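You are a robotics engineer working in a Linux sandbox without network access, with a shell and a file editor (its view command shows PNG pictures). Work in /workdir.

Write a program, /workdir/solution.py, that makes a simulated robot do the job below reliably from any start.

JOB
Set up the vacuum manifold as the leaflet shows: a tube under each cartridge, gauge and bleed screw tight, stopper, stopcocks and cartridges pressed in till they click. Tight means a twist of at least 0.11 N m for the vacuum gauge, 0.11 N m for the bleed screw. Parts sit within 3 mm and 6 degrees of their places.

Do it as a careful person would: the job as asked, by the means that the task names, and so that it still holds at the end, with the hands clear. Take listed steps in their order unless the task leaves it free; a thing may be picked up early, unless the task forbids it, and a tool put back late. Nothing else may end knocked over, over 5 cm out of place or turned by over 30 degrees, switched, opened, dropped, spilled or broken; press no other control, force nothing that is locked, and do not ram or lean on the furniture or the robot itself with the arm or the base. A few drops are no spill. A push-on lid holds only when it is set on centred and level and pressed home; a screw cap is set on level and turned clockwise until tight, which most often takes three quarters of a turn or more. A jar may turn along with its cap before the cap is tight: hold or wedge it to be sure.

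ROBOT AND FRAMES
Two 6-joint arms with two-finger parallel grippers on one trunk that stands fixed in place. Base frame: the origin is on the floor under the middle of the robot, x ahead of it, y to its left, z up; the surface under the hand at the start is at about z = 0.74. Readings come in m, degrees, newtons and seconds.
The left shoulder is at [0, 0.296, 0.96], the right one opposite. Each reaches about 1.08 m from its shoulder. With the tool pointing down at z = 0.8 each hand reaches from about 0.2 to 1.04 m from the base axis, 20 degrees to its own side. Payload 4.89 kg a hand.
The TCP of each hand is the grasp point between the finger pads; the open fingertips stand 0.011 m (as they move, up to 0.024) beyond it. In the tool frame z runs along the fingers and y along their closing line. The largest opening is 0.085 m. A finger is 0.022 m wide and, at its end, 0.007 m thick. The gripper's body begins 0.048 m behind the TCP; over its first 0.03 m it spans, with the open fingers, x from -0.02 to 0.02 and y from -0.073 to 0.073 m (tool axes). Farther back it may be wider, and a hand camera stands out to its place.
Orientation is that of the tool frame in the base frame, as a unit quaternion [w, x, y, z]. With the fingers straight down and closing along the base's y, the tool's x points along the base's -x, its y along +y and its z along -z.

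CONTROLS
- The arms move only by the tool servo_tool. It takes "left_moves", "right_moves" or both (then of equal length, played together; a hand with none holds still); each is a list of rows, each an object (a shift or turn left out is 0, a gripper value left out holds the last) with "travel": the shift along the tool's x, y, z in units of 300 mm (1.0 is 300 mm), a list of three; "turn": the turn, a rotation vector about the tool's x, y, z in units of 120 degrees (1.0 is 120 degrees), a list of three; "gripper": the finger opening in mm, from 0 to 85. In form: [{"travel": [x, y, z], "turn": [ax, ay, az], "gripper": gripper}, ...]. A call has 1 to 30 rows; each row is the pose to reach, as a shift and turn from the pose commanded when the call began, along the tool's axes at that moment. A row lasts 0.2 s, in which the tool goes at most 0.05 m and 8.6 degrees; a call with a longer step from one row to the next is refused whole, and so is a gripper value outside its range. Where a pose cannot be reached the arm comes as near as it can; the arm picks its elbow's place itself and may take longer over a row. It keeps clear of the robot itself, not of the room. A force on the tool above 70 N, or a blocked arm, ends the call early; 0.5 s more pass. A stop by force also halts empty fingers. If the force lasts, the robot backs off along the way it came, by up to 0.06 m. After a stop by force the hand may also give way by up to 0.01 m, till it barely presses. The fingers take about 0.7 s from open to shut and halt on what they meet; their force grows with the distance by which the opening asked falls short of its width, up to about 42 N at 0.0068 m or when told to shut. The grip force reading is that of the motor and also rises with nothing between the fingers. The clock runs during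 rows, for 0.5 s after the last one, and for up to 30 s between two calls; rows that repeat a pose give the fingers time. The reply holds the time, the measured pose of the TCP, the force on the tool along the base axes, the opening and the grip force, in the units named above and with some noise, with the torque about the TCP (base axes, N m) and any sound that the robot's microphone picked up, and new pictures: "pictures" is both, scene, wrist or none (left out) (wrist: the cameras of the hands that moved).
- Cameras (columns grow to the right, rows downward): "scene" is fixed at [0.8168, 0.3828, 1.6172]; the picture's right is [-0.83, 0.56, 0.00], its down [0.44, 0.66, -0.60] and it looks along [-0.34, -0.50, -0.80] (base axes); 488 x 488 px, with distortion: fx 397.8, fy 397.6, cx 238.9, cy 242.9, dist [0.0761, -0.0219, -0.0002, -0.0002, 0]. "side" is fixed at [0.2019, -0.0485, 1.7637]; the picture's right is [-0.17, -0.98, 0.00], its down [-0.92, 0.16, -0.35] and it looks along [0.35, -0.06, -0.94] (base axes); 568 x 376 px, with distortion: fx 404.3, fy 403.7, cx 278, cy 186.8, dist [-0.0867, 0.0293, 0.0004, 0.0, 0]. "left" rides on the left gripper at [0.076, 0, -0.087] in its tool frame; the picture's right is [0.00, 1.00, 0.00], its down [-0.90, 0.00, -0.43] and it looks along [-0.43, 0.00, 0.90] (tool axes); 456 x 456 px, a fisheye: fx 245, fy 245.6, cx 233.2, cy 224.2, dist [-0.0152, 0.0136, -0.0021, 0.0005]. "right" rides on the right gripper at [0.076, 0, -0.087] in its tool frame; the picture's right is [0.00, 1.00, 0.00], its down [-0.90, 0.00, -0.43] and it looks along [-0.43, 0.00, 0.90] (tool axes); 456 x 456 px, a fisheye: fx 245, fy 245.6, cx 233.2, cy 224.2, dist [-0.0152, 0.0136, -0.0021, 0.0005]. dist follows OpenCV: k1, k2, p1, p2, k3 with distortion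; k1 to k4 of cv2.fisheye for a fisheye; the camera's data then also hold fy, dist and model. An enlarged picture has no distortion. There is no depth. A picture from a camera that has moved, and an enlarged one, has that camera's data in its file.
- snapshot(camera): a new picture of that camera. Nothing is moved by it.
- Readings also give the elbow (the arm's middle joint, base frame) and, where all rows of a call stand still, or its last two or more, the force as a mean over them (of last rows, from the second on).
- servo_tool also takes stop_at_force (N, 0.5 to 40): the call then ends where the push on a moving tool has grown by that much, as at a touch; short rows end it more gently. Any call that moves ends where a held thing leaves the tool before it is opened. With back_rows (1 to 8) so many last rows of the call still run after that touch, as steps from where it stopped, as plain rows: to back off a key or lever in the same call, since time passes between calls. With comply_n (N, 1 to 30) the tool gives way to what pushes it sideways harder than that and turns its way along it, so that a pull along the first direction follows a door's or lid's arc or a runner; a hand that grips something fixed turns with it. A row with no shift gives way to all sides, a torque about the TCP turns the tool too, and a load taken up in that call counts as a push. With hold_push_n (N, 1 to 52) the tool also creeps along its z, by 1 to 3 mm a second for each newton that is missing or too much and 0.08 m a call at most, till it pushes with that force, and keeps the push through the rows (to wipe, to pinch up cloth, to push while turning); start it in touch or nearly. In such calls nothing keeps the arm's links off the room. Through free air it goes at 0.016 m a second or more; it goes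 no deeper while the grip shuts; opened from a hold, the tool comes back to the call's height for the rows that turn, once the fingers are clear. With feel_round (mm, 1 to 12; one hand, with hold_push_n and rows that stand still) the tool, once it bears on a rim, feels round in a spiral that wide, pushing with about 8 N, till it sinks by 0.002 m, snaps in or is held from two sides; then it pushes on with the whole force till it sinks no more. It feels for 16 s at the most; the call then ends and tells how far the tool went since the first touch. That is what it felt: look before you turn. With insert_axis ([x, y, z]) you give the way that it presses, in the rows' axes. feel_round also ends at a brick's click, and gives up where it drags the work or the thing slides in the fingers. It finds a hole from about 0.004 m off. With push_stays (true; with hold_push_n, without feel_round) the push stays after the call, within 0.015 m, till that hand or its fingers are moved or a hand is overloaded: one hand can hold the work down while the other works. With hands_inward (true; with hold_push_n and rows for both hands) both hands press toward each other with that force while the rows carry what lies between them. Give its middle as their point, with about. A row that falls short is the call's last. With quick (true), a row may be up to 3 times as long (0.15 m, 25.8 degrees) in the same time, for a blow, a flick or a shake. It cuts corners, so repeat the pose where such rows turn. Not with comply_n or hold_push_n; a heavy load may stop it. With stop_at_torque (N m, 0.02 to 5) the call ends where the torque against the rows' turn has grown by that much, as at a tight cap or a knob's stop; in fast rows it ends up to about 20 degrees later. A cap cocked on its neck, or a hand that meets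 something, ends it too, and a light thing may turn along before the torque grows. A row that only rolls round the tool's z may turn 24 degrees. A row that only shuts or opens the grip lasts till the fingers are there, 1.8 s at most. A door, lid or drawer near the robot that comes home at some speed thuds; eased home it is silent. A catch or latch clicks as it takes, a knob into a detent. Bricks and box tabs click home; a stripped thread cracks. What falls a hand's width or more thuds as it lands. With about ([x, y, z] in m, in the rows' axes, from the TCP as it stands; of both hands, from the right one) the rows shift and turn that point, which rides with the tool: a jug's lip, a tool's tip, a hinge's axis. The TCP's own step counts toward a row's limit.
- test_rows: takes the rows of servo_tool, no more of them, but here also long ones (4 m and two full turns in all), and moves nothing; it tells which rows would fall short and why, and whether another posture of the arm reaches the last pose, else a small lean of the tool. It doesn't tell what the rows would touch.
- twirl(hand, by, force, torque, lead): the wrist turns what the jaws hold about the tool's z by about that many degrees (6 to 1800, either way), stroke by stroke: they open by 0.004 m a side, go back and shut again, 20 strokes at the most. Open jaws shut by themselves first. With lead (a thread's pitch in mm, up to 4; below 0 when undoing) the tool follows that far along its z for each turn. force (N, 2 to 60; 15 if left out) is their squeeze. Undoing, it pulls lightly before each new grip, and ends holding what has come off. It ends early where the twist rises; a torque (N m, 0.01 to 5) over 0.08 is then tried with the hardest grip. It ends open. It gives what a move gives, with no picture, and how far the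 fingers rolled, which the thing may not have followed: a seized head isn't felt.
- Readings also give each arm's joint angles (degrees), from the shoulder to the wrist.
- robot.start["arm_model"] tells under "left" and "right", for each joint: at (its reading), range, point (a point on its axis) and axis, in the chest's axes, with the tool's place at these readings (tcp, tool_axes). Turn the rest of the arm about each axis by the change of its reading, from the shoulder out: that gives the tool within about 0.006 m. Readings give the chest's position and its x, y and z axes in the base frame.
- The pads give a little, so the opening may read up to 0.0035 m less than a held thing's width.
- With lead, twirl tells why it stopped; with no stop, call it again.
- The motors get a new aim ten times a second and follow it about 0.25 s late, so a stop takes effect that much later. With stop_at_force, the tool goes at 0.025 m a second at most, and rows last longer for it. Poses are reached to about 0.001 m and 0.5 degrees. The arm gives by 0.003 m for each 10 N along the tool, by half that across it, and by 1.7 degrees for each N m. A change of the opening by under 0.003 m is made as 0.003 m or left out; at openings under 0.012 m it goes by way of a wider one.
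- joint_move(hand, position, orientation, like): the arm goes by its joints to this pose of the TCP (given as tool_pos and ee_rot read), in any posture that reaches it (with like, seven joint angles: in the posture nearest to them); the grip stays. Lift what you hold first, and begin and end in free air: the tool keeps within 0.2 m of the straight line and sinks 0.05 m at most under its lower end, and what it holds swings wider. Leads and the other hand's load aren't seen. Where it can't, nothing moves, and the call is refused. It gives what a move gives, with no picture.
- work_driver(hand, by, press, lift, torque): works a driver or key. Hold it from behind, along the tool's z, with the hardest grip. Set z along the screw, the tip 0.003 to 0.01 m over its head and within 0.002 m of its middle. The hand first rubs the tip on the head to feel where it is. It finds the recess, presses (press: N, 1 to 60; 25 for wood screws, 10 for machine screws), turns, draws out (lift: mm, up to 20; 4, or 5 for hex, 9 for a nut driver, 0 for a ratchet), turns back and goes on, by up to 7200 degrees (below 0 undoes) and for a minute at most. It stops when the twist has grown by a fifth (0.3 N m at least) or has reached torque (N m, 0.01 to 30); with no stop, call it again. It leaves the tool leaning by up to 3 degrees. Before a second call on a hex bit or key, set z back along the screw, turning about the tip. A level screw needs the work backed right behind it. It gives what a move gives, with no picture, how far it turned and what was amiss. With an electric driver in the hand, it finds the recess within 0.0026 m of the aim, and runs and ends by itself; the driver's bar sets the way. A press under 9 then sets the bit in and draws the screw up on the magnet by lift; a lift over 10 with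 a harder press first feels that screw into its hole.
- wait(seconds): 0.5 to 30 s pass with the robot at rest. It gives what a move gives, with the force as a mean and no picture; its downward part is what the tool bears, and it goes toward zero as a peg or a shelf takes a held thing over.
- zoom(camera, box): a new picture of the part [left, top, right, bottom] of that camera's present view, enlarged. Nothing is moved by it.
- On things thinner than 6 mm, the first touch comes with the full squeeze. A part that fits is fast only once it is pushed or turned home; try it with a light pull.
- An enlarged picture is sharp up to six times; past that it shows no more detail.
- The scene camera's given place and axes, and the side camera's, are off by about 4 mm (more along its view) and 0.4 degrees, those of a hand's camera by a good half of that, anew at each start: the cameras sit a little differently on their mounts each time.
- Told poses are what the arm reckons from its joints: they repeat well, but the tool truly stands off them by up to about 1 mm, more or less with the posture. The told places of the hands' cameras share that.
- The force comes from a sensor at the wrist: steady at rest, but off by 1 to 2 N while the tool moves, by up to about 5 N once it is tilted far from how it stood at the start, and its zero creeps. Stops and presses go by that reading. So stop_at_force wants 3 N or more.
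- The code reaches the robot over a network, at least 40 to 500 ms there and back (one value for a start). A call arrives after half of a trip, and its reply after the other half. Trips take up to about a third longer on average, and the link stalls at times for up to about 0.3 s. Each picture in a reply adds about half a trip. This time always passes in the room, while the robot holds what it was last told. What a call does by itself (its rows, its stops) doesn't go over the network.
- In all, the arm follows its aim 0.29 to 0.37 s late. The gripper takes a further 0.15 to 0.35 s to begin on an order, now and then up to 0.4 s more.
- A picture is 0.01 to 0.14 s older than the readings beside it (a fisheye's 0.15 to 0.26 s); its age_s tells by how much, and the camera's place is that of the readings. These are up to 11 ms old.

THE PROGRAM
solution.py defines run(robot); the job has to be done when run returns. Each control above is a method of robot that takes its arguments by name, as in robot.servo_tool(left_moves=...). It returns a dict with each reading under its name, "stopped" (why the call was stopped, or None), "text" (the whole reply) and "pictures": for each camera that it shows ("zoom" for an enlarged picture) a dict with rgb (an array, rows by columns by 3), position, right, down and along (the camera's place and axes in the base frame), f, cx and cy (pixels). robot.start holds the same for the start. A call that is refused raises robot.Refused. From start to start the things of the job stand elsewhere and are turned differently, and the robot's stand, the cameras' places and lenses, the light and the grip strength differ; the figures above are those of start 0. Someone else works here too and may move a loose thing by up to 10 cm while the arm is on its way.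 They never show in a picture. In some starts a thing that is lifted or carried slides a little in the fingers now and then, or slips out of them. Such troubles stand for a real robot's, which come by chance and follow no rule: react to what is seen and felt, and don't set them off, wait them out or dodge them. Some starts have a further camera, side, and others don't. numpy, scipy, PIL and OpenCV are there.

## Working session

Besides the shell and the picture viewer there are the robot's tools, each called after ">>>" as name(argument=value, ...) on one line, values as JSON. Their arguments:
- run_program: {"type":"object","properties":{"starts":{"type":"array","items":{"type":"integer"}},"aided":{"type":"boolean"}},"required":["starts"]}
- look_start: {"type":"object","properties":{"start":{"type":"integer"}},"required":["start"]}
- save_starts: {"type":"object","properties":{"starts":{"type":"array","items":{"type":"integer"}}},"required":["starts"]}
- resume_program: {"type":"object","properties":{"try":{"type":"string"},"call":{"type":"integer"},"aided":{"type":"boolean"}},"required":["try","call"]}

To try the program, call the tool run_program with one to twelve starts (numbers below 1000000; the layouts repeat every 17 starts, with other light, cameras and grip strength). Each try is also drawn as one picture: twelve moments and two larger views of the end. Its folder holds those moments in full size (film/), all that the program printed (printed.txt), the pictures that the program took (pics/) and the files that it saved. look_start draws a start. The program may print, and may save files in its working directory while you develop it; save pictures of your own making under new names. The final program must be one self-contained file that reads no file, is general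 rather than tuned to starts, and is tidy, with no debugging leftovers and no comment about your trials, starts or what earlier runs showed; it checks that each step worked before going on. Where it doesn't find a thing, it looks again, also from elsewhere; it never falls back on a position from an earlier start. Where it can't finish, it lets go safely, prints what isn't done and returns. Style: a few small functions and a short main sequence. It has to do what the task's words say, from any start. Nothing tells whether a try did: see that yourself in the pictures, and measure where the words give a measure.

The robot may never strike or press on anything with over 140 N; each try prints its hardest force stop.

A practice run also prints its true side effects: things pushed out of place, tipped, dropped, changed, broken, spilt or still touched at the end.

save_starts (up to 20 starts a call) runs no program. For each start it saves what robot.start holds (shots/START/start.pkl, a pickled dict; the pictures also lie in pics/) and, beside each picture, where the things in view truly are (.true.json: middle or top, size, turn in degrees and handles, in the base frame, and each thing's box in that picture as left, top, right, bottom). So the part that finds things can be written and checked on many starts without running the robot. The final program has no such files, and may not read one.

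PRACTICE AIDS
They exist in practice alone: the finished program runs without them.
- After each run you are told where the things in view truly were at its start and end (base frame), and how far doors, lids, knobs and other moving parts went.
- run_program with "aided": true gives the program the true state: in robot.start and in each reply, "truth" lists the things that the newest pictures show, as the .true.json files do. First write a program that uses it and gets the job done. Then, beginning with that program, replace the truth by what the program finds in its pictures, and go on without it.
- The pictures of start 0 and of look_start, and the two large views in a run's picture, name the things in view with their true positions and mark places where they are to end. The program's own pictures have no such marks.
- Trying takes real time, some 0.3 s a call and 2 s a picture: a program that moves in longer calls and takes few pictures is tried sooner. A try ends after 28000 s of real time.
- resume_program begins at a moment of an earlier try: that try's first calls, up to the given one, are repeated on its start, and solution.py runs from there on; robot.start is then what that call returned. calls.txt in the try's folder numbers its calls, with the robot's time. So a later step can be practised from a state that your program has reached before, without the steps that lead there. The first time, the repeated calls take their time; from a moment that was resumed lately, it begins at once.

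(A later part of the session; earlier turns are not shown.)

```bash
cd /workdir; cat src/a_geom.py src/b_arm.py
```

```text
"""Sets up the vacuum manifold: rack, tubes, lid, gauge, bleed screw, stopper, stopcocks, cartridges.

Lengths are in mm, angles in degrees, poses are 4 x 4 matrices in the base frame. Everything is
found with the hand cameras. A part that lies on its side is picked up by one hand and passed to
the other, which takes it from its top end and puts it in.
"""
import functools
import itertools
from collections import namedtuple

import cv2
import numpy as np
from scipy import fft, ndimage
from scipy.spatial.transform import Rotation

X, Y, Z = np.eye(3)
inv = np.linalg.inv
norm = np.linalg.norm


class Trouble(Exception):
    """A step did not work."""


# ---------------------------------------------------------------- poses and solids

def pose(rotation=np.eye(3), position=(0, 0, 0)):
    result = np.eye(4)
    result[:3, :3], result[:3, 3] = rotation, position
    return result


def shift(x=0, y=0, z=0):
    return pose(position=(x, y, z))


def turn(axis, degrees):
    return pose(Rotation.from_rotvec(np.multiply(axis, degrees), degrees=True).as_matrix())


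def flat(x, y, z, yaw):
    return shift(x, y, z) @ turn(Z, yaw)


def yaw_of(frame):
    return np.degrees(np.arctan2(frame[1, 0], frame[0, 0]))


def spin_of(frame):
    return Rotation.from_matrix(frame[:3, :3]).as_rotvec(degrees=True)


def angle_between(a, b):
    return np.degrees(np.arccos(np.clip((np.sum(a[:3, :3] * b[:3, :3]) - 1) / 2, -1, 1)))


def apply(frame, points):
    return np.asarray(points, float) @ np.swapaxes(frame[..., :3, :3], -1, -2) + frame[..., None, :3, 3]


def spot(frame, x=0, y=0, z=0):
    return frame[:3, :3] @ (x, y, z) + frame[:3, 3]


def unit(vectors):
    return vectors / np.maximum(norm(vectors, axis=-1, keepdims=True), 1e-9)


def tilt_of(frame):
    return np.degrees(np.arccos(np.clip(frame[2, 2], -1, 1)))


def apart(a, b):
    return norm(a[:3, 3] - b[:3, 3])


def between(a, b, share):
    """The pose this share of the way from a to b."""
    change = inv(a) @ b
    return a @ shift(*change[:3, 3] * share) @ turn(spin_of(change), share)


def frame_along(z, x_hint, position=(0, 0, 0)):
    """The pose with this z axis whose x axis is nearest to the hint."""
    z = unit(np.asarray(z, float))
    y = unit(np.cross(z, np.add(x_hint, (1e-6, 2e-6, 0))))
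    return pose(np.column_stack([np.cross(y, z), y, z]), position)


DOWN = turn(Y, 180)


class Solid:
    """A box, or a cylinder along its z, given by its middle and half sizes."""

    def __init__(self, frame, half, is_round=False):
        self.frame, self.half, self.is_round = frame, np.array(half, float), is_round

    def at(self, frame):
        return Solid(frame @ self.frame, self.half, self.is_round)

    def points(self):
        return apply(self.frame, surface(tuple(self.half), self.is_round))

    def distance(self, points):
        local = np.abs((points - self.frame[:3, 3]) @ self.frame[:3, :3])
        if self.is_round:
            over = np.stack([np.hypot(local[..., 0], local[..., 1]), local[..., 2]], -1) - self.half[1:]
        else:
            over = local - self.half
        return norm(np.maximum(over, 0), axis=-1) + np.minimum(over.max(-1), 0)

    def hides(self, points, eye):
        """Which of the points lie behind the solid, seen from the eye."""
        start, way = (points - self.frame[:3, 3]) @ self.frame[:3, :3], (eye - points) @ self.frame[:3, :3] + 1e-9
        half = self.half - 0.25
        enter, leave = np.sort([(-half - start) / way, (half - start) / way], axis=0)
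        if self.is_round:
            square, cross, radial = ((a[:, :2] * b[:, :2]).sum(1) for a, b in ((way, way), (start, way), (start, start)))
            root = np.sqrt(np.maximum(cross ** 2 - square * (radial - half[0] ** 2), 0))
            enter[:, 0], leave[:, 0] = (-cross - root) / square, (-cross + root) / square
        return np.maximum(enter.max(1), 1.5 / norm(way, axis=1)) < np.minimum(leave.min(1), 1)


@functools.cache
def surface(half, is_round):
    """Points spread over a cylinder's side or along a box's edges."""
    x, y, z = (np.linspace(-h, h, int(np.clip(h // 5, 1, 4)) * 2 + 1) for h in half)
    if is_round:
        ring = np.radians(np.arange(0, 360, 30))
        return np.array([(half[0] * np.cos(a), half[0] * np.sin(a), h) for a in ring for h in z])
    return np.array([p for p in itertools.product(x, y, z) if np.isclose(np.abs(p), half).sum() > 1])


def box(x, y, z):
    spans = np.array([x, y, z], float)
    return Solid(shift(*spans.mean(1)), np.abs(spans[:, 1] - spans[:, 0]) / 2)


def cylinder(radius, low, high, x=0):
    return Solid(shift(x, 0, (low + high) / 2), (radius, radius, (high - low) / 2), True)


def placed(solids, frame):
    return [solid.at(frame) for solid in solids]


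def skin(solids):
    return np.vstack([solid.points for solid in solids])


def clearance(points, solids, radii=0, reach=70):
    """The least distance from points (or balls) to the solids, up to reach."""
    points = np.asarray(points)
    cloud = points.reshape(-1, 3)
    low, high = cloud.min(0), cloud.max(0)
    least = reach
    for solid in solids:
        if solid.distance((low + high) / 2) - norm(high - low) / 2 - np.max(radii) < least:
            least = min(least, (solid.distance(points) - radii).min())
    return least


# ---------------------------------------------------------------- the arms

UPPER_ARM, FOREARM, SIDESTEP, WRIST, TOOL = 425, 392, 134, 100, 242
JOINT_RANGE = np.array([(-110, 110), (-60, 100), (14, 148), (-40, 235), (22, 158), (-170, 170)])
CAMERA = shift(76, 0, -87) @ turn(Y, -25.5) @ turn(Z, 90)


def fingertip(gap):
    """How far the fingertips stand beyond the TCP at this opening."""
    return np.sqrt(57.15 ** 2 - (gap / 2 - 5.5) ** 2) - 32.9


@functools.cache
def gripper(gap):
    """The gripper's solids in the tool frame; the two pads come first."""
    tip, y = fingertip(gap), gap / 2
    fingers = [((-11, 11), (y, y + 6.8), (tip - 37, tip)),
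               ((-8, 8), (y + 6.8, y + 13), (tip - 37, tip - 6)),
               ((-20, 20), (y + 4, y + 16), (tip - 62, tip - 37)),
               ((-14, 14), (y + 16, y / 2 + 45), (-58, tip - 44)),
               ((-20, 20), (0, 66 + gap / 12), (-97, -58))]
    return ([box(x, np.multiply(side, ys), z) for x, ys, z in fingers for side in (1, -1)]
            + [box((-20, 20), (-25, 25), (-58, -46)), cylinder(40, -200, -97),
               box((-55, -31), (-20, 20), (-116, -78)), box((36, 97), (-17, 17), (-120, -83))])


def gripper_room(tool, gap, solids):
    """The clearance of the empty gripper at this pose."""
    parts = gripper(round(gap, 1))
    near = [solid for solid in solids if solid.half.max() < 40 and solid.distance(tool[:3, 3]) < 70]
    least = clearance(apply(tool, skin(parts)), solids)
    return min(least, clearance(apply(inv(tool), skin(near)), parts)) if near and least > 0 else least


class Chain:
    """The kinematics of one arm, elbow up. side is 1 for the right arm and -1 for the left."""

    def __init__(self, side, base):
        self.side, self.base = side, np.array(base, float)

    def joints(self, tool):
        """The joint angles for a tool pose; out of range where it is too near or too far."""
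        axis = tool[:3, 2]
        wrist = tool[:3, 3] - TOOL * axis - self.base
        radius = max(np.hypot(wrist[0], wrist[1]), SIDESTEP)
        swing = np.arctan2(wrist[1], wrist[0]) - self.side * np.arcsin(SIDESTEP / radius)
        out = np.array([np.cos(swing), np.sin(swing), 0])
        lean = np.arctan2(axis @ out, axis[2]) - np.pi / 2
        link = np.sin(lean) * out + np.cos(lean) * Z
        ahead, up = (wrist - WRIST * link) @ out, (wrist - WRIST * link)[2]
        cosine = (ahead ** 2 + up ** 2 - UPPER_ARM ** 2 - FOREARM ** 2) / (2 * UPPER_ARM * FOREARM)
        elbow = np.arccos(np.clip(cosine, -1, 1)) * (radius > SIDESTEP + 60)
        lift = np.arctan2(ahead, up) - np.arctan2(FOREARM * np.sin(elbow), UPPER_ARM + FOREARM * cosine)
        return np.degrees([
            self.side * swing, lift, elbow, (lift + elbow - lean + np.pi) % (2 * np.pi) - np.pi / 2,
            np.arccos(np.clip(self.side * axis @ np.cross(Z, out), -1, 1)),
            np.arctan2(self.side * tool[:3, 1] @ link, -tool[:3, 0] @ link)])

    def reaches(self, tool):
        angles = self.joints(tool)
        return bool(np.all((angles > JOINT_RANGE[:, 0]) & (angles < JOINT_RANGE[:, 1])))

    def shape(self, angles):
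        """The tool pose at these joint angles, and the arm as balls (middles and radii)."""
        swing, lift, elbow, pitch, bend, roll = np.radians(angles)
        out = np.array([np.cos(swing), self.side * np.sin(swing), 0])
        inward = self.side * np.cross(Z, out)
        lean = lift + elbow - pitch + np.pi / 2
        upper, fore, link, square = (np.sin(a) * out + np.cos(a) * Z
                                     for a in (lift, lift + elbow, lean, lean + np.pi / 2))
        axis = np.cos(bend) * inward + np.sin(bend) * square
        x = -np.cos(roll) * link - self.side * np.sin(roll) * np.cross(axis, link)
        knee = self.base + UPPER_ARM * upper
        end = knee + FOREARM * fore
        wrist = end + SIDESTEP * inward + WRIST * link
        rods = [(self.base + 138 * inward, knee + 138 * inward, 6, 60),
                (knee + 25 * inward, knee + 150 * inward, 3, 60),
                (knee + 7 * inward, end + 7 * inward, 8, 42),
                (end - 13 * inward, end + 127 * inward, 4, 42),
                (end + SIDESTEP * inward - 15 * link, wrist + 10 * link, 3, 42),
                (wrist - 20 * axis, wrist + 60 * axis, 3, 42)]
        middles = np.vstack([np.linspace(a, b, count) for a, b, count, _ in rods])
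        radii = np.concatenate([np.full(count, radius) for _, _, count, radius in rods])
        return pose(np.column_stack([x, np.cross(axis, x), axis]), wrist + TOOL * axis), middles, radii


class Hand:
    """One arm with its gripper and camera. What slips from it is noted in lost."""

    def __init__(self, robot, name, lost):
        self.robot, self.name, self.lost, self.heard = robot, name, lost, ""
        base = np.add(robot.start["chest position"], robot.start["arm_model"][name]["point"][0]) * 1000
        self.chain = Chain(1 if name == "right" else -1, base)
        self.lens = robot.start["pictures"][name]
        self.eye = CAMERA[:3, 3]
        self.park = shift(400, -340 * self.chain.side, 1100) @ DOWN
        self.thing = self.grasp = self.held = self.tries = self.other = None
        self.read(robot.start)
        self.aim = self.tool

    @property
    def load(self):
        return placed(self.thing.solids, self.held) if self.thing else []

    def read(self, reply):
        w, x, y, z = reply[self.name + "_ee_rot"]
        self.tool = pose(Rotation.from_quat([x, y, z, w]).as_matrix(),
                         np.multiply(reply[self.name + "_tool_pos"], 1000))
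        self.gap = reply[self.name + "_finger_gap"] * 1000
        self.force = np.array(reply[self.name + "_contact_force"])  # DEV
        self.torque = np.array(reply[self.name + "_torque"])  # DEV

    def call(self, control, **arguments):
        try:
            reply = getattr(self.robot, control)(**arguments)
        except self.robot.Refused as refusal:
            raise Trouble(f"a call for the {self.name} arm was refused: {refusal}") from refusal
        self.read(reply)
        self.other.read(reply)
        self.aim, self.heard = self.tool, self.heard + reply["text"]
        trace(self, control, arguments, reply)  # DEV
        for hand in (self, self.other):
            if hand.thing and hand.gap < 0.3:
                thing, hand.thing = hand.thing, None
                self.lost[thing] = hand.tool @ hand.held
                raise Trouble(f"the {thing.name} slipped from the fingers")
        return reply

    def servo(self, tools, gap=None, **options):
        """Sends the tool through these poses, one a row. Rows count from the aim, the pose last commanded."""
        rows = [{"travel": (step[:3, 3] / 300).tolist(), "turn": (spin_of(step) / 120).tolist()}
                | ({} if gap is None else {"gripper": float(np.clip(gap, 0, 85))}) for step in inv(self.aim) @ tools]
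        reply = self.call("servo_tool", **{self.name + "_moves": rows}, **options)
        if not reply["stopped"] and "hold_push_n" not in options and apart(tools[-1], self.tool) < 5:
            self.aim = between(tools[-1], self.tool, 0.2)
        return reply

    def line(self, goal, step=25, rest=2, **options):
        """Moves straight to the goal and rests there for some rows."""
        count = int(min(30 - rest, max(apart(self.aim, goal) / step, angle_between(self.aim, goal) / 7) + 1))
        return self.servo([between(self.aim, goal, (k + 1) / count) for k in range(count)] + [goal] * rest, **options)

    def stay(self, rows, **options):
        return self.servo([self.aim] * rows, **options)

    def press(self, force, **options):
        """Pushes straight down with this force."""
        return self.stay(8, hold_push_n=force, insert_axis=(-self.aim[2, :3]).tolist(), **options)

    def grip(self, gap):
        self.stay(2, gap=gap)
        return self.gap

    def body(self, tool):
        """The arm's links, its gripper and its load as solids, with the tool at this pose."""
        _, middles, radii = self.chain.shape(self.chain.joints(tool))
        links = [Solid(shift(*middle), (radius + 15,) * 3, True) for middle, radius in zip(middles, radii)]
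        return links + placed(gripper(round(self.gap)) + self.load, tool)

    def arm_fits(self, tool, solids):
        """Whether the arm reaches this pose with its links well clear of the solids."""
        if not self.chain.reaches(tool):
            return False
        _, middles, radii = self.chain.shape(self.chain.joints(tool))
        return clearance(middles, solids, radii) > 12

    def room_along(self, path, solids, gap=None):
        """The least clearance of the arm, gripper and load over a list of joint angles."""
        tools, middles, radii = map(np.array, zip(*map(self.chain.shape, path)))
        points = apply(tools, skin(gripper(round(self.gap if gap is None else gap)) + self.load))
        own = norm(points[:, ::7, None] - middles[:, None, :17], axis=-1) - radii[:, None, :17]
        return min(clearance(points, solids), clearance(middles, solids, radii), own.min() - 10)

    def route(self, goal, solids):
        """Joint angles in short steps that lead to the goal clear of the solids, or None."""
        start, end = self.chain.joints(self.aim), self.chain.joints(goal)
        at_start, at_end = self.room_along([start], solids), self.room_along([end], solids)
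        needed = min(20, at_start - 1, at_end - 1)
        for stops in self.detours(goal) if at_end > 0 else ():
            if all(map(self.chain.reaches, stops)):
                corners = [start, *map(self.chain.joints, stops), end]
                path = np.vstack([self.steps(a, b) for a, b in zip(corners, corners[1:])])
                if self.room_along(path, solids) >= needed:
                    return path
        return None

    def detours(self, goal):
        yield []
        top = max(self.tool[2, 3], goal[2, 3])
        for height in (top, top + 50, top + 110):
            over = [shift(z=height - end[2, 3]) @ end for end in (self.tool, goal)]
            yield from ([over[0]], [over[1]], over)
        chance = np.random.default_rng(0)
        for _ in range(150):
            yield [shift(*chance.uniform((-150, -100, 0), (30, 100, 200))) @ end for end in (self.tool, goal)]

    def steps(self, start, end):
        tools = [self.chain.shape(angles)[0] for angles in np.linspace(start, end, 9)]
        count = 8 * max(max(norm(a[:3, 3] - b[:3, 3]) / 44, angle_between(a, b) / 7.6)
                        for a, b in zip(tools, tools[1:]))
        return np.linspace(start, end, int(count) + 2)[1:]

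    def travel(self, goal, solids, gap=None):
        """Moves through free air to the goal, round the solids and the other arm."""
        path = self.route(goal, solids + self.other.body(self.other.tool)) if self.chain.reaches(goal) else None
        if path is None:
            raise Trouble(f"the {self.name} arm has no free way")
        tools = [self.chain.shape(angles)[0] for angles in path] + [goal] * 2
        for piece in np.array_split(tools, -(-len(tools) // 24)):
            if self.servo(piece, gap)["stopped"]:
                raise Trouble(f"the {self.name} arm was stopped on its way")
        if norm(self.tool[:3, 3] - goal[:3, 3]) > 10:
            raise Trouble(f"the {self.name} arm fell short")

    def look(self, point, width):
        """An enlarged picture that spans about this width around a point."""
        local = spot(inv(self.tool @ CAMERA), *point)
        off_axis = np.arctan2(norm(local[:2]), local[2])
        middle = (self.lens["cx"], self.lens["cy"]) + self.lens["f"] * off_axis * unit(local[:2])
        half = max(38, self.lens["f"] * np.arctan(width / 2 / norm(local)))
        middle = np.clip(middle, half, np.array(self.lens["rgb"].shape[1::-1]) - half)
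        corners = [int(round(v)) for v in (*(middle - half), *(middle + half))]
        return View(self.robot.zoom(camera=self.name, box=corners)["pictures"]["zoom"], self, norm(local))
```

```bash
cd /workdir; cat src/c_see.py src/d_models.py
```

```text
# ---------------------------------------------------------------- pictures and edge fitting

HUES = {"red": 0, "yellow": 45, "green": 135, "blue": 222, "purple": 272}


class View:
    """An enlarged picture with the place of its camera."""

    def __init__(self, picture, hand, distance):
        axes = np.column_stack([picture[name] for name in ("right", "down", "along")])
        self.eye = spot(hand.tool, *hand.eye)
        self.frame = pose(Rotation.from_matrix(axes).as_matrix(), self.eye)
        self.told = pose(self.frame[:3, :3], np.multiply(picture["position"], 1000))  # DEV
        self.hand, self.distance = hand, distance
        self.hand_solids = placed(gripper(round(hand.gap)), hand.tool)[:10]
        self.focal, self.middle = picture["f"], np.array([picture["cx"], picture["cy"]])
        self.rgb = cv2.GaussianBlur(picture["rgb"].astype(np.float32), (0, 0), 0.8)
        self.size = np.array(self.rgb.shape[1::-1])
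        keep(self, picture)  # DEV

    def project(self, points):
        local = (points - self.eye) @ self.frame[:3, :3]
        return self.middle + self.focal * local[..., :2] / np.maximum(local[..., 2:], 1)

    def rays(self, pixels):
        slopes = (np.reshape(pixels, (-1, 2)) - self.middle) / self.focal
        return unit(np.column_stack([slopes, np.ones(len(slopes))]) @ self.frame[:3, :3].T)

    def on_level(self, pixels, height):
        rays = self.rays(pixels)
        return self.eye + rays * ((height - self.eye[2]) / np.minimum(rays[:, 2:], -1e-3))

    def shows(self, points, margin=2):
        pixels = self.project(points)
        return np.all((pixels >= margin) & (pixels < self.size - 1 - margin), axis=-1)

    def sample(self, image, points):
        pixels = self.project(points).astype(np.float32)
        return cv2.remap(image, pixels[..., 0], pixels[..., 1], cv2.INTER_LINEAR, borderMode=cv2.BORDER_REPLICATE)

    def paints(self):
        """For each paint, how surely each pixel has it. White and black are told by the surroundings."""
        balanced = self.rgb / np.median(self.rgb[::4, ::4], axis=(0, 1))
        hue = cv2.cvtColor(balanced, cv2.COLOR_RGB2HSV)[..., 0]
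        vivid = np.clip((np.ptp(balanced, axis=2) / (balanced.max(2) + 0.15) - 0.27) / 0.14, 0, 1)
        maps = {name: vivid * (np.abs((hue - middle + 180) % 360 - 180) < 25) for name, middle in HUES.items()}
        grey = np.log(balanced.mean(2) + 0.1)
        window = int(min(11 * self.focal / self.distance, 41))
        grey -= cv2.resize(ndimage.median_filter(grey[4::8, 4::8], window), grey.shape[::-1])
        maps["white"] = np.clip(grey / 0.22, 0, 1) * (1 - vivid)
        maps["black"] = np.clip((-grey - 0.2) / 0.45, 0, 1) * (1 - vivid)
        return maps

    def covered(self, points, solids):
        """Which of the points lie behind these solids."""
        return np.any([np.zeros(len(points), bool), *(solid.hides(points, self.eye) for solid in solids)], axis=0)


# An edge is a row of point, tangent and contrast: 1 where the left side, seen from above, is the
# brighter one, -1 where it is the darker one, 0 where it may be either.

def circle(x, y, z, radius, contrast, count=24):
    angles = np.arange(count) * 2 * np.pi / count
    cos, sin, one = np.cos(angles), np.sin(angles), np.ones(count)
    return np.column_stack([x + radius * cos, y + radius * sin, z * one, -sin, cos, 0 * one, contrast * one])


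def segment(start, end, contrast, spacing=5):
    length = norm(np.subtract(end, start))
    count = max(2, int(length / spacing))
    points = np.add(start, np.outer((np.arange(count) + 0.5) / count, np.subtract(end, start)))
    return np.column_stack([points, np.tile([*np.subtract(end, start) / length, contrast], (count, 1))])


def rectangle(x, y, z, contrast, spacing=5):
    corners = [(x[0], y[0], z), (x[1], y[0], z), (x[1], y[1], z), (x[0], y[1], z)]
    return np.vstack([segment(a, b, contrast, spacing) for a, b in zip(corners, corners[1:] + corners[:1])])


def measure_edges(view, edges, frame, span, hiders=()):
    """Looks across each edge for its place: points, normals, offsets and strengths (0 to 1)."""
    points, tangents = apply(frame, edges[:, :3]), edges[:, 3:6] @ frame[:3, :3].T
    seen = view.shows(points)
    seen[seen] = ~view.covered(points[seen], [*hiders, *view.hand_solids])
    points, tangents, contrast = points[seen], tangents[seen], edges[seen, 6:]
    if not len(points):
        return points, points, np.zeros(0), np.zeros(0)
    normals = unit(np.cross(points - view.eye, tangents))
    pixel = norm(frame[:3, 3] - view.eye) / view.focal
    reach = max(span, 1.5 * pixel)
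    step = max(0.5 * pixel, reach / 12)
    offsets = np.arange(-int(reach / step) - 4, int(reach / step) + 5) * step
    profiles = view.sample(view.rgb, points[:, None] + normals[:, None] * offsets[:, None])
    slopes = ndimage.gaussian_filter1d(profiles, 1.2, axis=1, order=1) * max(1, 1.3 * pixel / step)
    rise = np.sqrt((slopes ** 2).mean(2)) * ((contrast == 0) | (contrast * slopes.sum(2) < 0))
    peaks = (rise >= np.roll(rise, 1, 1)) & (rise >= np.roll(rise, -1, 1)) & (np.abs(offsets) <= reach)
    strength = peaks * rise / (rise + 0.025 * (profiles.mean(2) + 25))
    best = np.clip(np.argmax(strength * (1 - 0.4 * (offsets / reach) ** 2), axis=1), 1, len(offsets) - 2)
    rows = np.arange(len(points))
    left, top, right = (rise[rows, best + k] for k in (-1, 0, 1))
    fine = np.clip((right - left) / np.maximum(2 * (2 * top - left - right), 1e-9), -0.5, 0.5)
    return points, normals, offsets[best] + fine * step, strength[rows, best]


def robust_solve(matrix, offsets, strengths, scale, stiffness, pull=0):
    solution = np.zeros(matrix.shape[1])
    for width in (2 * scale, scale, scale, scale / 2):
        weighted = matrix.T * (strengths / (1 + ((offsets - matrix @ solution) / width) ** 2)) ** 2
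        solution = np.linalg.solve(weighted @ matrix + np.diag(stiffness), weighted @ offsets + pull)
    return solution


def motion_rows(frame, points, normals):
    """How far each edge moves for a small shift (mm) and turn (degrees) of the frame in its own axes."""
    arms, normals = apply(inv(frame), points), normals @ frame[:3, :3]
    return np.column_stack([normals, np.radians(np.cross(arms, normals))])


def nudged(frame, step):
    return frame @ shift(*step[:3]) @ turn(step[3:], 1)


# How far a pose may be off, in mm along its axes and degrees about them.
UPRIGHT, ON_LEVEL, ANY_WAY = (9, 9, 5, 0, 0, 20), (9, 9, 0, 0, 0, 20), (9, 9, 9, 20, 20, 30)


def fit(views, model, frame, slack, spans=(4, 2.5, 1.5, 0.8, 0.5), hiders=(), axes=None):
    """Moves a model till its edges lie on those of the pictures. Gives its pose and a score of 0 to 1.

    The slack counts in the given axes. A round part may also seem a little thicker or thinner than it is.
    """
    axes = frame if axes is None else axes
    offset = inv(axes) @ frame
    stiffness, moved = (0.4 / np.maximum([*slack, 0.3 * isinstance(model, Part)], 1e-4)) ** 2, np.zeros(7)
    for span in spans:
        found = [measure_edges(view, model.edges(view, frame), frame, span, hiders) for view in views]
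        points, normals, offsets, strengths = (np.concatenate(column) for column in zip(*found))
        if len(points) < 12:
            return frame, 0
        swell = np.sum(unit(apply(inv(frame), points) * (1, 1, 0)) * (normals @ frame[:3, :3]), axis=1)
        matrix = np.column_stack([motion_rows(axes, points, normals), swell])
        step = robust_solve(matrix, offsets, strengths, max(span / 2, 0.3), stiffness, -stiffness * moved)
        axes, moved = nudged(axes, step[:6]), moved + (*step[:6], 0)
        frame = axes @ offset
    fit.swell = step[6]  # DEV
    pixel = max(norm(frame[:3, 3] - view.eye) / view.focal for view in views)
    return frame, np.mean(strengths / (1 + ((offsets - matrix @ step) / max(0.3, 0.8 * pixel)) ** 4))


def search(view, model, frames, cell=1.5):
    """Slides a model about from each of these poses over a picture laid flat. Gives the poses found, best first."""
    height = spot(frames[0], *model.middle)[2]
    corners = view.on_level(np.array([(0, 0), (1, 0), (0, 1), (1, 1)]) * view.size, height)[:, :2]
    low = np.maximum(corners.min(0), view.eye[:2] - 400)
    shape = [fft.next_fast_len(int(n)) for n in (np.minimum(corners.max(0), view.eye[:2] + 400) - low) / cell + 1]
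    grid = np.dstack([*(np.indices(shape) * cell + low[:, None, None]), np.full(shape, height)])
    flatten = cv2.GaussianBlur(np.log(view.sample(view.rgb, grid) + 25).mean(2), (0, 0), 0.7)
    slope = np.gradient(flatten, axis=0) + 1j * np.gradient(flatten, axis=1)
    field = fft.fft2(slope / (np.abs(slope) + 0.04) * view.shows(grid, 4))
    found = []
    for frame in frames:
        marks = np.vstack([model.middle, model.marks[:, :3]])
        places = view.on_level(view.project(apply(frame, marks)), height)[:, :2]
        cells = np.rint((places[1:] - places[0]) / cell).astype(int) % shape
        stamp = np.zeros(shape, np.complex64)
        np.add.at(stamp, tuple(cells.T), model.marks[:, 3:6] @ frame[:2, :3].T @ (1j, -1) * model.marks[:, 6])
        scores = fft.ifft2(field * fft.fft2(stamp).conj()).real
        middle = spot(frame, *model.middle)
        peak = view.on_level(view.project(grid[np.unravel_index(scores.argmax(), shape)]), middle[2])[0]
        found.append((scores.max(), shift(*peak - middle) @ frame))
    return [frame for _, frame in sorted(found, key=lambda item: -item[0])]
# ---------------------------------------------------------------- the things
# Large things have x along their row of holes (gauge end first), y away from the printed numbers
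# and their origin in the middle of their underside. Small parts have z along their axis and their
# origin at the tip of their stem.

TABLE = 740
TIGHT = 0.17
PORTS = np.arange(-70, 71, 28)
TUBE_SEATS = np.arange(-76, 77, 38)
BOSS = 119
RIM = 97
ROUND = range(0, 360, 15)
LEANS = (0, 15, -15, 30, -30)

# A grasp is the tool's pose in a thing's frame, the width gripped, the opening to come with, a cost
# and what it is good for: to "seat" the thing, to "pass" it to the other hand or only to "shift" it.
Grasp = namedtuple("Grasp", "pose width opening cost use")

# A seat is the thing that carries it, the pose on that, the turns about z that are as good, and the
# height over it from which the way leads straight down.
Seat = namedtuple("Seat", "carrier pose yaws rise")


def from_above(tip, width, opening, cost=0, yaws=ROUND, leans=(0,)):
    """Grasps with the fingertips at this point; at yaw 0 they close along the thing's y."""
    return [Grasp(flat(*tip, yaw) @ DOWN @ turn(Y, lean) @ shift(z=-fingertip(width)), width, opening,
                  cost + abs(lean), "seat") for lean in leans for yaw in yaws]


class Pads:
    """The edges of a hand's own finger pads, by which its camera is calibrated."""

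    def edges(self, view, frame):
        tip, lines = fingertip(view.hand.gap), []
        for side in (1, -1):
            y = side * view.hand.gap / 2
            lines += [segment((11, y + 1.75 * side, tip - 35), (11, y + 1.75 * side, tip - 4), -side, 1),
                      segment((11, y + 6.85 * side, tip - 35), (11, y + 6.85 * side, tip - 4), side, 1),
                      segment((10.4, y + 0.5 * side, tip - 1), (10.4, y + 6 * side, tip - 1), side, 0.4),
                      segment((-11, y, tip - 28), (-11, y, tip - 5), side, 1),
                      segment((-7, y, tip), (7, y, tip), side, 1)]
        return np.vstack(lines)


class Fixture:
    """A large thing.

    marks are edges on one level, to search by. slab (half length, half width, low, high, contrast)
    is a block whose outline shows. glances are the points to look at for an exact measure, and
    sure is the least score of a fit that is believed.
    """

    def __init__(self, name, solids, marks, more=(), slab=None, glass=(), glances=(), sure=0.5, tops=(), seat=None):
        self.name, self.opaque, self.solids = name, solids, [*solids, *glass]
        self.marks, self.more, self.slab = np.vstack(marks), more, slab
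        self.glances, self.sure, self.tops, self.seat = glances, sure, tops, seat
        self.middle = np.array([0, 0, self.marks[0, 2]])

    def edges(self, view, frame):
        lines = [self.marks, *self.more]
        if self.slab:
            x, y, low, high, contrast = self.slab
            corners = np.array([(-x, -y), (x, -y), (x, y), (-x, y)])
            eye = spot(inv(frame), *view.eye)[:2]
            for a, b in zip(corners, np.roll(corners, -1, 0)):
                z = low if (eye - a) @ (a + b) > 0 else high
                lines.append(segment((*a, z), (*b, z), contrast, min(5, norm(b - a) / 30)))
        lines = np.vstack(lines)
        return lines[~view.covered(apply(frame, lines[:, :3]), placed(self.opaque, frame))]


def tube_stand(count):
    """The tube stand with tubes left in its last seats."""
    rims = [circle(x, 0, 79, radius, side) for x in TUBE_SEATS[5 - count:] for radius, side in ((8, 1), (6.9, -1))]
    holes = [circle(x, 0, 32, 8.8, -1) for x in TUBE_SEATS[:5 - count]]
    marks, more = (rims, holes) if count > 2 else (holes, rims)
    return Fixture("tube stand", [box((-99, 99), (-25, 25), (0, 32))], marks, more, slab=(99, 25, 0.3, 31.7, 0))


TANK = Fixture(
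    "tank", [box((-149, 149), (-50, 50), (0, 4))],
    [rectangle((-135.7, -95.3), (-48.8, -38.8), 4, 1, 1.5), rectangle((-149, 149), (-50, 50), 4, -1, 8)],
    slab=(149, 50, 0.3, 3.7, -1), glances=[(-105, -45, 4), (105, -45, 4)], sure=0.33,
    glass=[box((-143.5, 143.5), (-36.5, 36.5), (4, 9)), box((143.5, 170), (-7, 7), (10, 40))]
    + [box((-143.5, 143.5), (32.5 * side, 36.5 * side), (9, RIM)) for side in (1, -1)]
    + [box((139.5 * side, 143.5 * side), (-36.5, 36.5), (9, RIM)) for side in (1, -1)])
RACK = Fixture(
    "rack", [box((-98, 98), (-14, 14), (0, 45)), box((-138, 138), (-14, 14), (0, 4)),
             box((-104, -98), (-31, 31), (0, 76)), box((98, 104), (-31, 31), (0, 76))],
    [circle(x, 0, 45, 8.5, -1) for x in PORTS]
    + [segment((-90 * side, -13.9 * side, 45), (90 * side, -13.9 * side, 45), 1, 8) for side in (1, -1)],
    [rectangle((x - 3, x + 3), (-31, 31), 75.8, 0, 4) for x in (-101, 101)]
    + [segment((-90, y, 0.2), (90, y, 0.2), 0, 6) for y in (-13.9, 13.9)],
    glances=[(-55, 0, 45), (55, 0, 45)], seat=Seat(TANK, shift(z=9), (0, 180), 100),
    tops=[grasp for x in (-101, 101) for grasp in from_above((x, 0, 53), 6, 26, 0, (90, -90), (*LEANS, 45, -45, 60, -60))])
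LID = Fixture(
    "lid", [box((-145, 145), (-38, 38), (6, 13.5)), box((-139, 139), (-32, 32), (0, 6)),
            box((-88, 88), (-13, 13), (13.5, 29.8)), cylinder(10, 13.5, 25.8, -BOSS), cylinder(10, 13.5, 25.8, BOSS)],
    [circle(x, 0, 30, 10.9, -1, 32) for x in PORTS[:5]] + [circle(x, 0, 30, 4.35, 1, 8) for x in PORTS[:5]],
    [circle(PORTS[5], 0, 28.9, 2.3, -1, 12)] + [circle(x, 0, 25.7, 9.9, 0, 20) for x in (-BOSS, BOSS)],
    slab=(145, 38, 6.3, 13.2, 0), glances=[(-65, 0, 30), (65, 0, 30)], seat=Seat(TANK, shift(z=91), (0,), 20),
    tops=from_above((0, 0, 16.5), 26, 46, 0, (0, 180)) + from_above((0, 0, 19), 26, 46, 0, (0, 180), LEANS[1:]))
WIDE_HOLES = [(0, -47, 12), (78.4, -47, 12)]
PLATE = Fixture(
    "parts plate", [box((-96, 95), (-66, 66), (0, 12))],
    [circle(x, y, 12, 3, -1, 10) for x in np.arange(-2, 3) * 39.2 for y in (47, 0)]
    + [circle(-78.4, -47, 12, 3, -1, 10)] + [circle(*hole, 5.5, -1, 12) for hole in WIDE_HOLES])
STAND = tube_stand(5)

# The places on the large things where holes and marks look like small parts.
LOOKALIKES = {PLATE: [cylinder(2, 11, 13).at(shift(x, y)) for x, y, _ in WIDE_HOLES],
              LID: [box((-90, 60), (-13, 13), (28, 31)), cylinder(7, 13, 26, -BOSS), cylinder(7, 13, 26, BOSS)],
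              **{fixture: fixture.opaque for fixture in (TANK, RACK, STAND)}}


def surroundings(plate):
    """The walls, the window sill, the leaflets and the other kit, which stand round the parts plate."""
    leaflets = [box((0, 10), y, (0, 312)).at(shift(x) @ turn(Y, 30))
                for x, y in ((140, (-271, 149)), (119, (730, 1150)))]
    return placed([box((-900, 700), (-400, -278), (0, 1500)), box((350, 700), (-400, 1600), (0, 1500)),
                   box((272, 400), (191, 1600), (160, 208)), box((-95, 100), (612, 760), (0, 65)),
                   box((-190, 100), (815, 1200), (0, 130)), *leaflets], shift(*plate[:3, 3]))


class Part:
    """A small part made of sections (radius, low, high, paint) and perhaps a fin.

    tops are the grasps by which it is put into its seat; holds are the stretches (low, high, width)
    by which it can be picked up from the side. lie is its tilt when it lies on the table.
    """

    def __init__(self, name, sections, seat, tops, holds, fin=None, more=(), sure=0.45, lie=90):
        self.name, self.sections, self.seat, self.tops, self.holds, self.fin = name, sections, seat, tops, holds, fin
        self.solids = self.opaque = [cylinder(*section[:3]) for section in sections] + [fin] * bool(fin)
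        self.paints = [section[3] for section in sections] + [sections[-1][3]] * bool(fin)
        self.length, self.sure, self.lie = sections[-1][2], sure, lie
        self.middle = np.array([0, 0, self.length / 2])
        self.glances = [self.middle]
        self.rims = np.vstack([*more, *(circle(0, 0, z, radius - 0.2, 0, int(4 * radius + 8))
                                        for radius, low, high, _ in sections for z in (high - 0.15, low + 0.15)[:1 + (high - low > 1.5)])])

    def edges(self, view, frame):
        eye = spot(inv(frame), *view.eye)
        lines = [self.rims]
        for radius, low, high, _ in self.sections:
            spread = np.arccos(min(1, radius / np.hypot(eye[0], eye[1])))
            for angle in np.arctan2(eye[1], eye[0]) + np.array([spread, -spread]):
                x, y = radius * np.cos(angle), radius * np.sin(angle)
                if high - low > 3 and spread > 0.5:
                    lines.append(segment((x, y, low + 1), (x, y, high - 1), 0, 1.2))
        if self.fin:
            (x, _, z), (dx, dy, dz) = self.fin.frame[:3, 3], self.fin.half - 0.2
            for y in (-dy, dy):
                corners = [(x - dx, y, z - dz), (x + dx, y, z - dz), (x + dx, y, z + dz), (x - dx, y, z + dz)]
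                lines += [segment(a, b, 0, 1) for a, b in zip(corners, corners[1:])]
        lines = np.vstack(lines)
        return lines[~view.covered(apply(frame, lines[:, :3]), placed(self.solids, frame))]


STEM = (2.15, 0, 9)
TUBES = [Part(f"tube {number}", [(6, 0, 3, "white"), (8, 3, 52, "white"), (8, 52, 68, "white"), (8.1, 68, 75, "white")],
              Seat(RACK, shift(x, 0, 4.5), ROUND, 95), from_above((0, 0, 55), 16, 28) + from_above((0, 0, 64), 16, 28, 40),
              [(4, 30, 16), (25, 52, 16), (50, 75, 16)], more=[circle(0, 0, 75, 6.9, -1, 32)], sure=0.3)
         for number, x in enumerate(PORTS[:5], 1)]
THREAD = [(4.5, 0, 9, "yellow"), (8, 9, 17, "yellow")]
GAUGE = Part("gauge", [*THREAD, (20.1, 17, 35, "steel"), (18.3, 35, 36.2, "white")],
             Seat(LID, shift(-BOSS, 0, 17), ROUND, 22),
             from_above((0, 0, 22), 40, 56, leans=LEANS) + from_above((0, 0, 28), 40, 56, 40), [(9, 16.3, 16), (17, 36, 40)])
BLEED = Part("bleed screw", [*THREAD, (14.1, 17, 31, "yellow")], Seat(LID, shift(BOSS, 0, 17), ROUND, 22),
             from_above((0, 0, 19), 27.5, 43, leans=LEANS) + from_above((0, 0, 24), 27.5, 43, 40), [(9, 16.3, 16), (17, 31, 27.5)])
STOPPER = Part("stopper", [(*STEM, "black"), (6.5, 9, 25, "black")], Seat(LID, shift(PORTS[5], 0, 21), ROUND, 20),
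               from_above((0, 0, 13), 13, 25) + from_above((0, 0, 18), 13, 25, 40), [(0, 7.5, 4.3), (9, 25, 13)])
STOPCOCKS = [Part(f"{colour} stopcock", [(*STEM, "white"), (6.5, 9, 35, colour)], Seat(LID, flat(x, 0, 21, -90), (0,), 20),
                  from_above((3.5, 0, 17), 20, 32, 0, (90, -90)) + from_above((0, 0, 29), 13, 23, 60),
                  [(0, 7.5, 4.3), (29, 35, 13)], box((6, 13.5), (-2, 2), (12, 28)), [circle(0, 0, 33.6, 2.4, -1, 16)])
             for colour, x in zip(HUES, PORTS)]
CARTRIDGES = [Part(f"{colour} cartridge", [(*STEM, "white"), (7.75, 9, 27, "white"), (7.75, 27, 68.5, colour),
                                           (7.75, 68.5, 71, "white"), (10.5, 71, 73, "white")],
                   Seat(LID, shift(x, 0, 47), ROUND, 20), from_above((0, 0, 27.5), 15.5, 31),
                   [(9, 25, 15.5), (9, 19, 15.5), (0, 7.5, 4.3), (25, 47, 15.5), (46, 68, 15.5)],
                   more=[circle(0, 0, 73, 6.7, 0, 24)], lie=87.5)
              for colour, x in zip(HUES, PORTS)]
FITTINGS = [GAUGE, BLEED, STOPPER, *STOPCOCKS, *CARTRIDGES]
```

```bash
cd /workdir; cat src/e_find.py src/f_bench.py
```

```text
# ---------------------------------------------------------------- finding things in a picture

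LOOSE, RESTING = (3, 3, 2.5, 12, 12, 15), (5, 5, 1, 0.5, 0.5, 15)
BLOBS = {"white": (9, 350, 3600), "black": (6, 70, 700)}


def middle_of(thing, frame):
    return spot(frame, *thing.middle)


def sight_fixture(view, fixture, level):
    """The score and pose of a large thing that stands on this level."""
    best = 0, None
    centre, middle = shift(*fixture.marks[:, :3].mean(0)), view.on_level(view.middle, level)[0]
    guesses = search(view, fixture, [flat(*middle, yaw) for yaw in range(0, 360, 4)])[:3]
    for guess in guesses + [guesses[0] @ centre @ turn(Z, 180) @ inv(centre)]:
        if view.shows(apply(guess, fixture.marks[:, :3])).mean() > 0.9:
            frame, score = fit([view], fixture, guess, ON_LEVEL, (5, 4, 2.5))
            frame, score = fit([view], fixture, frame, UPRIGHT, (2.5, 1.5, 1))
            frame = flat(*view.on_level(view.project(frame[:3, 3]), level)[0], yaw_of(frame))
            best = max(best, (score, frame), key=lambda item: item[0])
    return best


def sight_fallen(view, fixture, dropped):
    """The score and pose of a large thing that fell from this pose and may lie askew on something."""
    x, y, _ = middle_of(fixture, dropped)
    frames = [flat(x, y, TABLE + fixture.middle[2] + height, yaw_of(dropped) + yaw) @ turn(Y, pitch)
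              @ shift(*-fixture.middle) for height in (50, 0, 25, 75, 100) for yaw in range(-48, 49, 4)
              for pitch in range(-20, 21, 10)]
    fits = []
    for guess, roll in itertools.product(search(view, fixture, frames, 2)[:8], (0, 15, -15, 30, -30, 45, -45)):
        axes = guess @ shift(*fixture.middle) @ turn(X, roll)
        fits.append(fit([view], fixture, axes @ shift(*-fixture.middle), ANY_WAY, (7, 5, 4, 3, 2, 1.5, 1), axes=axes))
    frame, score = max(fits, key=lambda item: item[1])
    return score, frame


def blobs(view, paint, solids):
    """The points where patches of this paint lie on the solids."""
    least_width, least_area, most_area = BLOBS.get(paint, (3, 25, 4000))
    count, labels, _, _ = cv2.connectedComponentsWithStats(np.uint8(view.paints[paint] > 0.55))
    depth = cv2.distanceTransform(np.uint8(labels > 0), cv2.DIST_L2, 3)
    points = []
    for label in np.unique(labels[depth > 1.5]):
        patch = labels == label
        ray, point = view.rays(np.argwhere(patch).mean(0)[::-1])[0], view.eye
        for _ in range(25):
            point = point + ray * clearance([point], solids, reach=100)
        pixel = norm(point - view.eye) / view.focal
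        if 2 * depth[patch].max() * pixel > least_width and least_area < patch.sum() * pixel ** 2 < most_area:
            points.append(point)
    return points


@functools.cache
def attitudes(part):
    """The ways a part may stand, lie or lean, and whether each is one of rest on the table."""
    finned = bool(part.fin)
    ways = [(turn(Z, yaw) @ turn(Y, tilt), True) for tilt in (0, 180) for yaw in range(0, 360, 30 if finned else 360)]
    ways += [(turn(Z, yaw) @ turn(Y, part.lie) @ turn(Z, roll), True)
             for yaw in range(0, 360, 10) for roll in ((70, -70) if finned else (0,))]
    return ways + [(turn(Z, yaw) @ turn(Y, tilt) @ turn(Z, roll), False) for tilt in (25, 50, 72, 102, 125)
                   for yaw in range(0, 360, 15) for roll in ((90, 180, -90) if finned else (0,))]


def paint_template(outlines, paints, wanted):
    """A filter that answers with 1 to a part that shows just these outlines, and its top left corner."""
    corner = np.floor(np.vstack(outlines).min(0)).astype(int) - 3
    labels = np.zeros((np.vstack(outlines).max(0) - corner + 4).astype(int)[::-1], np.uint8)
    for outline, paint in zip(outlines, paints):
        hull = cv2.convexHull(np.int32((outline - corner) * 8))
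        cv2.fillConvexPoly(labels, hull, wanted.index(paint) + 1 if paint in wanted else 0, shift=3)
    layers, total = [], 1e-9
    for index, paint in enumerate(wanted, 1):
        inside = np.float32(labels == index)
        ring = cv2.dilate(inside, np.ones((3, 3), np.uint8), iterations=2) - inside
        weight = np.sqrt(inside.sum()) * (0.6 if paint == "white" else 1)
        layers.append(weight * (inside / (inside.sum() + 1e-6) - 0.7 * ring / (ring.sum() + 1e-6)))
        total += weight
    return np.float32(np.dstack(layers) / max(total, 8)), corner


def sight_part(view, part, point, reach=12, cell=1.25):
    """The score and pose of a small part that rests near this point."""
    wanted = sorted(set(part.paints) & set(view.paints))
    centre, scale = view.project(point), norm(point - view.eye) / view.focal / cell
    half = int((reach + 0.8 * part.length + 15) / cell)
    maps = cv2.GaussianBlur(np.dstack([view.paints[paint] for paint in wanted]), (0, 0), 0.4 / scale)
    maps = cv2.warpAffine(maps, np.column_stack([np.eye(2) * scale, half - scale * centre]), (2 * half, 2 * half))
    shells = [skin([solid]) - part.middle for solid in part.solids]
    guesses = []
    for spin, at_rest in attitudes(part):
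        turned = [apply(spin, shell) for shell in shells]
        in_hole = STEM[2] * (spin[2, 2] > 0.99 and point[2] > TABLE + 8)
        height = point[2] - in_hole - min(shell[:, 2].min() for shell in turned)
        middle = view.on_level(centre, height)[0]
        order = np.argsort([-norm(middle + shell.mean(0) - view.eye) for shell in turned])
        outlines = [(view.project(middle + turned[i]) - centre) * scale + half for i in order]
        template, corner = paint_template(outlines, [part.paints[i] for i in order], wanted)
        if max(template.shape) > 2 * half:
            continue
        _, match, _, place = cv2.minMaxLoc(cv2.matchTemplate(maps, template, cv2.TM_CCORR))
        guesses.append((match + 0.04 * at_rest, view.on_level(centre + (place - corner) / scale, height)[0], spin, at_rest))
    guesses.sort(key=lambda guess: -guess[0])
    found = []
    for match, middle, spin, at_rest in guesses:
        if match < max(0.3, guesses[0][0] - 0.15) or len(found) == 5:
            break
        if all(spin[:3, 2] @ other[:3, 2] < 0.9 or part.fin and spin[:3, 0] @ other[:3, 0] < 0.5 or at_rest > rested
               for _, _, other, rested in found):
            frame, score = fit([view], part, shift(*middle) @ spin @ shift(*-part.middle), RESTING if at_rest else LOOSE,
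                               (3, 2, 1.2, 0.8), axes=shift(*middle))
            found.append(((match + score + 0.04 * at_rest) / 2, frame, spin, at_rest))
    return max(found, key=lambda item: item[0], default=(0, None))[:2]
# ---------------------------------------------------------------- the bench


class Bench:
    """The two hands and what is known of the things round them.

    at holds the poses of the things that are found and not in a hand, lost the last poses of those
    that are missing. doubts are places where a part seemed to be but was not, and misses are the
    tool's poses in grasps that failed.
    """

    def __init__(self, robot):
        self.at, self.lost, self.seated, self.doubts, self.misses = {}, {}, [], [], []
        self.in_stand = list(TUBES)
        self.room = [box((200, 1500), (-900, 900), (0, 950))]
        self.hands = left, right = Hand(robot, "left", self.lost), Hand(robot, "right", self.lost)
        left.other, right.other = right, left

    def solids(self, without=None, level=TABLE):
        things = [placed(thing.solids, frame) for thing, frame in self.at.items() if thing is not without]
        return [box((100, 1500), (-900, 1500), (0, level)), *self.room, *itertools.chain(*things)]

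    def hiders(self, things):
        return [solid for thing in things if thing in self.at for solid in placed(thing.opaque, self.at[thing])]

    def seat_of(self, thing):
        return self.at[thing.seat.carrier] @ thing.seat.pose

    def update(self, thing, frame):
        """Notes a thing's pose. What is assembled moves as one, and the stand carries its tubes."""
        group = [TANK, *self.seated]
        if thing in group and thing in self.at:
            change = frame @ inv(self.at[thing])
            self.at.update({member: change @ self.at[member] for member in group})
        if thing is STAND:
            self.at.update({tube: frame @ shift(x, 0, 4) for tube, x in zip(self.in_stand[::-1], TUBE_SEATS[::-1])})
        self.at[thing] = frame

    def forget(self, thing):
        self.lost[thing] = self.at.pop(thing)
        self.doubts.append((thing, middle_of(thing, self.lost[thing])))

    def park(self, hand):
        if apart(hand.tool, hand.park) > 5:
            hand.travel(hand.park, self.solids())

    def go(self, hand, goal, gap=None):
        """Takes a hand to the goal, with the other one out of the way."""
        self.park(hand.other)
        hand.travel(goal, self.solids(), gap)

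    def face(self, point, direction, distance):
        """Takes a hand's camera to where it sees a point from about this direction. Gives that hand, if any."""
        options = []
        for hand, spin, lean in itertools.product(self.hands, range(-150, 181, 30), (0, 0.25, 0.55)):
            along = unit(np.add(direction, lean * unit((point - hand.chain.base) * (1, 1, 0))))
            tool = (frame_along(along, -X, point) @ turn(Z, spin) @ shift(z=-distance) @ turn(Y, 4)
                    @ shift(*-CAMERA[:3, 3]))
            options.append((effort(hand, tool) + 120 * lean + 200 * bool(hand.thing), hand, tool))
        near = {hand: self.solids() + hand.other.body(hand.other.park) for hand in self.hands}
        for _, hand, tool in sorted(options, key=lambda option: option[0]):
            if hand.arm_fits(tool, near[hand]) and hand.room_along([hand.chain.joints(tool)], near[hand], 85) > 20:
                self.go(hand, tool, None if hand.thing else 85)
                return hand
        return None

    def survey(self, focus, near=False):
        """Yields pictures of the table: from above, nearest to the focus first, then from the sides."""
        middle = self.at[PLATE][:3, 3] if PLATE in self.at else np.array([730, -330, TABLE])
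        rows = (-90, 110, 310, 500) if PLATE in self.at else (0, 200)
        shots = [(focus, -Z, 300, 370)] * near
        for columns, direction in (((-150, 100), -Z), ((-300, -30, 230), (0.2, 0.3, -1)), ((-150, 100), (0.4, -0.3, -1))):
            places = sorted((middle + (x, y, 0) for x in columns for y in rows), key=lambda place: norm(place - focus))
            shots += [(place, direction, 400, 470) for place in places]
        for place, direction, distance, width in shots:
            hand = self.face(place, direction, distance)
            if hand:
                yield hand.look(place, width)


def effort(hand, tool):
    """A cost for how far a pose is from the hand's present one and from its own side."""
    return 0.15 * angle_between(hand.tool, tool) + 0.03 * apart(hand.tool, tool) + 0.05 * apart(hand.park, tool)


def below(point):
    return np.array([point[0], point[1], TABLE])


def calibrate(bench):
    """Finds how each camera sits on its mount from the look of its own finger pads."""
    for hand in bench.hands:
        hand.travel(hand.park, bench.solids(), gap=50)
        hand.stay(3)
        view = hand.look(spot(hand.tool, z=5), 80)
        view.hand_solids = []
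        frame, score = fit([view], Pads(), hand.tool, (9, 9, 9, 0, 0, 0), (4, 3, 2, 1.2, 0.8, 0.5, 0.4))
        if score > 0.4:
            hand.eye = spot(inv(frame), *view.eye)
        note('mount', hand.eye, float(score))  # DEV


def find_fixtures(bench, wanted, focus, near=False):
    """Looks over the table until all these large things are found."""
    wanted = list(wanted)
    for count, view in enumerate(bench.survey(focus, near)):
        for fixture in list(wanted):
            model = tube_stand(len(bench.in_stand)) if fixture is STAND else fixture
            score, frame = sight_fixture(view, model, bench.at[fixture][2, 3] if fixture in bench.seated else TABLE)
            if score < model.sure + 0.15 and fixture in bench.lost and count < 5:
                score, frame = max((score, frame), sight_fallen(view, model, bench.lost[fixture]), key=lambda s: s[0])
            note('sight', fixture.name, float(score), frame is not None and brief(frame))  # DEV
            if score > model.sure:
                wanted.remove(fixture)
                bench.update(fixture, frame)
        if not wanted:
            return
    raise Trouble(f"the {wanted[0].name} was not found")


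def sightings(bench, view, parts):
    """The small parts that a picture seems to show, each as score, part and pose."""
    fixed = [thing for thing in bench.at if thing not in parts]
    ground = [box((0, 2000), (-2000, 2000), (0, TABLE)), *bench.room, *bench.hiders(fixed)]
    known = bench.hiders(thing for thing in fixed if isinstance(thing, Part))
    known += [solid for fixture, marks in LOOKALIKES.items() if fixture in bench.at for solid in placed(marks, bench.at[fixture])]
    found = []
    for paint in view.paints:
        suspects = [part for part in parts if paint in part.paints and (paint != "white" or part in (GAUGE, *TUBES))]
        for point in blobs(view, paint, ground) if suspects else ():
            on_room = clearance([point], bench.room) < 3 and point[2] > TABLE + (40 if paint in HUES else 12)
            if on_room or clearance([point], known) < 4 or view.covered(point[None], view.hand_solids)[0]:
                continue
            for part in suspects:
                score, frame = sight_part(view, part, point)
                if score > 0:
                    doubts = sum(part is other and norm(middle_of(part, frame) - place) < 12 for other, place in bench.doubts)
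                    found.append((score - 0.25 * (1 + unit(point - view.eye)[2]) - 0.06 * doubts, part, frame))
    taken = []
    for score, part, frame in sorted(found, key=lambda item: -item[0]):
        if clearance([middle_of(part, frame)], taken) > 5:
            taken += placed(part.solids, frame)
            note('  sight', part.name, float(score), brief(frame))  # DEV
            yield score, part, frame


def find_parts(bench, wanted, focus, near=False):
    """Looks over the table until these small parts are surely found, or for a while if the first one is."""
    held = [hand.thing for hand in bench.hands]
    parts = [part for part in dict.fromkeys([*wanted, *FITTINGS]) if part not in bench.seated + held]
    best = {part: 0.66 if part in bench.at else 0.52 for part in parts}
    for count, view in enumerate(bench.survey(focus, near), 1):
        for score, part, frame in list(sightings(bench, view, parts)):
            if score > best[part]:
                best[part], bench.at[part] = score, frame
        if all(best[part] >= 0.66 for part in wanted) or count >= 6 and wanted[0] in bench.at:
            return
    raise Trouble(f"the {wanted[0].name} was not found")


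def find(bench, thing):
    """Finds a thing that is missing. A part that fell right over a hole is looked for in that first."""
    last = bench.lost.get(thing, bench.at[PLATE])
    if isinstance(thing, Fixture):
        return find_fixtures(bench, [thing], below(middle_of(thing, last)), near=True)
    if thing in bench.in_stand:
        return find_fixtures(bench, [STAND], bench.at[STAND][:3, 3], near=True)
    holes = [bench.seat_of(thing)] + [bench.at[STAND] @ shift(x, 0, 4) for x in TUBE_SEATS if thing in TUBES]
    for hole in holes:
        if norm((last - hole)[:2, 3]) < 10 and last[2, 3] > hole[2, 3] + 1:
            bench.at[thing] = pose(last[:3, :3], hole[:3, 3])
            return None
    return find_parts(bench, [thing], below(middle_of(thing, last)), near=thing in bench.lost)


def find_everything(bench):
    find_fixtures(bench, [PLATE], np.array([830, -400, TABLE]))
    plate = bench.at[PLATE]
    bench.room = surroundings(plate)
    find_fixtures(bench, [TANK, RACK, LID, STAND], plate[:3, 3] + (0, 330, 0))
    find_fixtures(bench, [STAND], bench.at[STAND][:3, 3], near=True)
    find_parts(bench, FITTINGS, plate[:3, 3])
```

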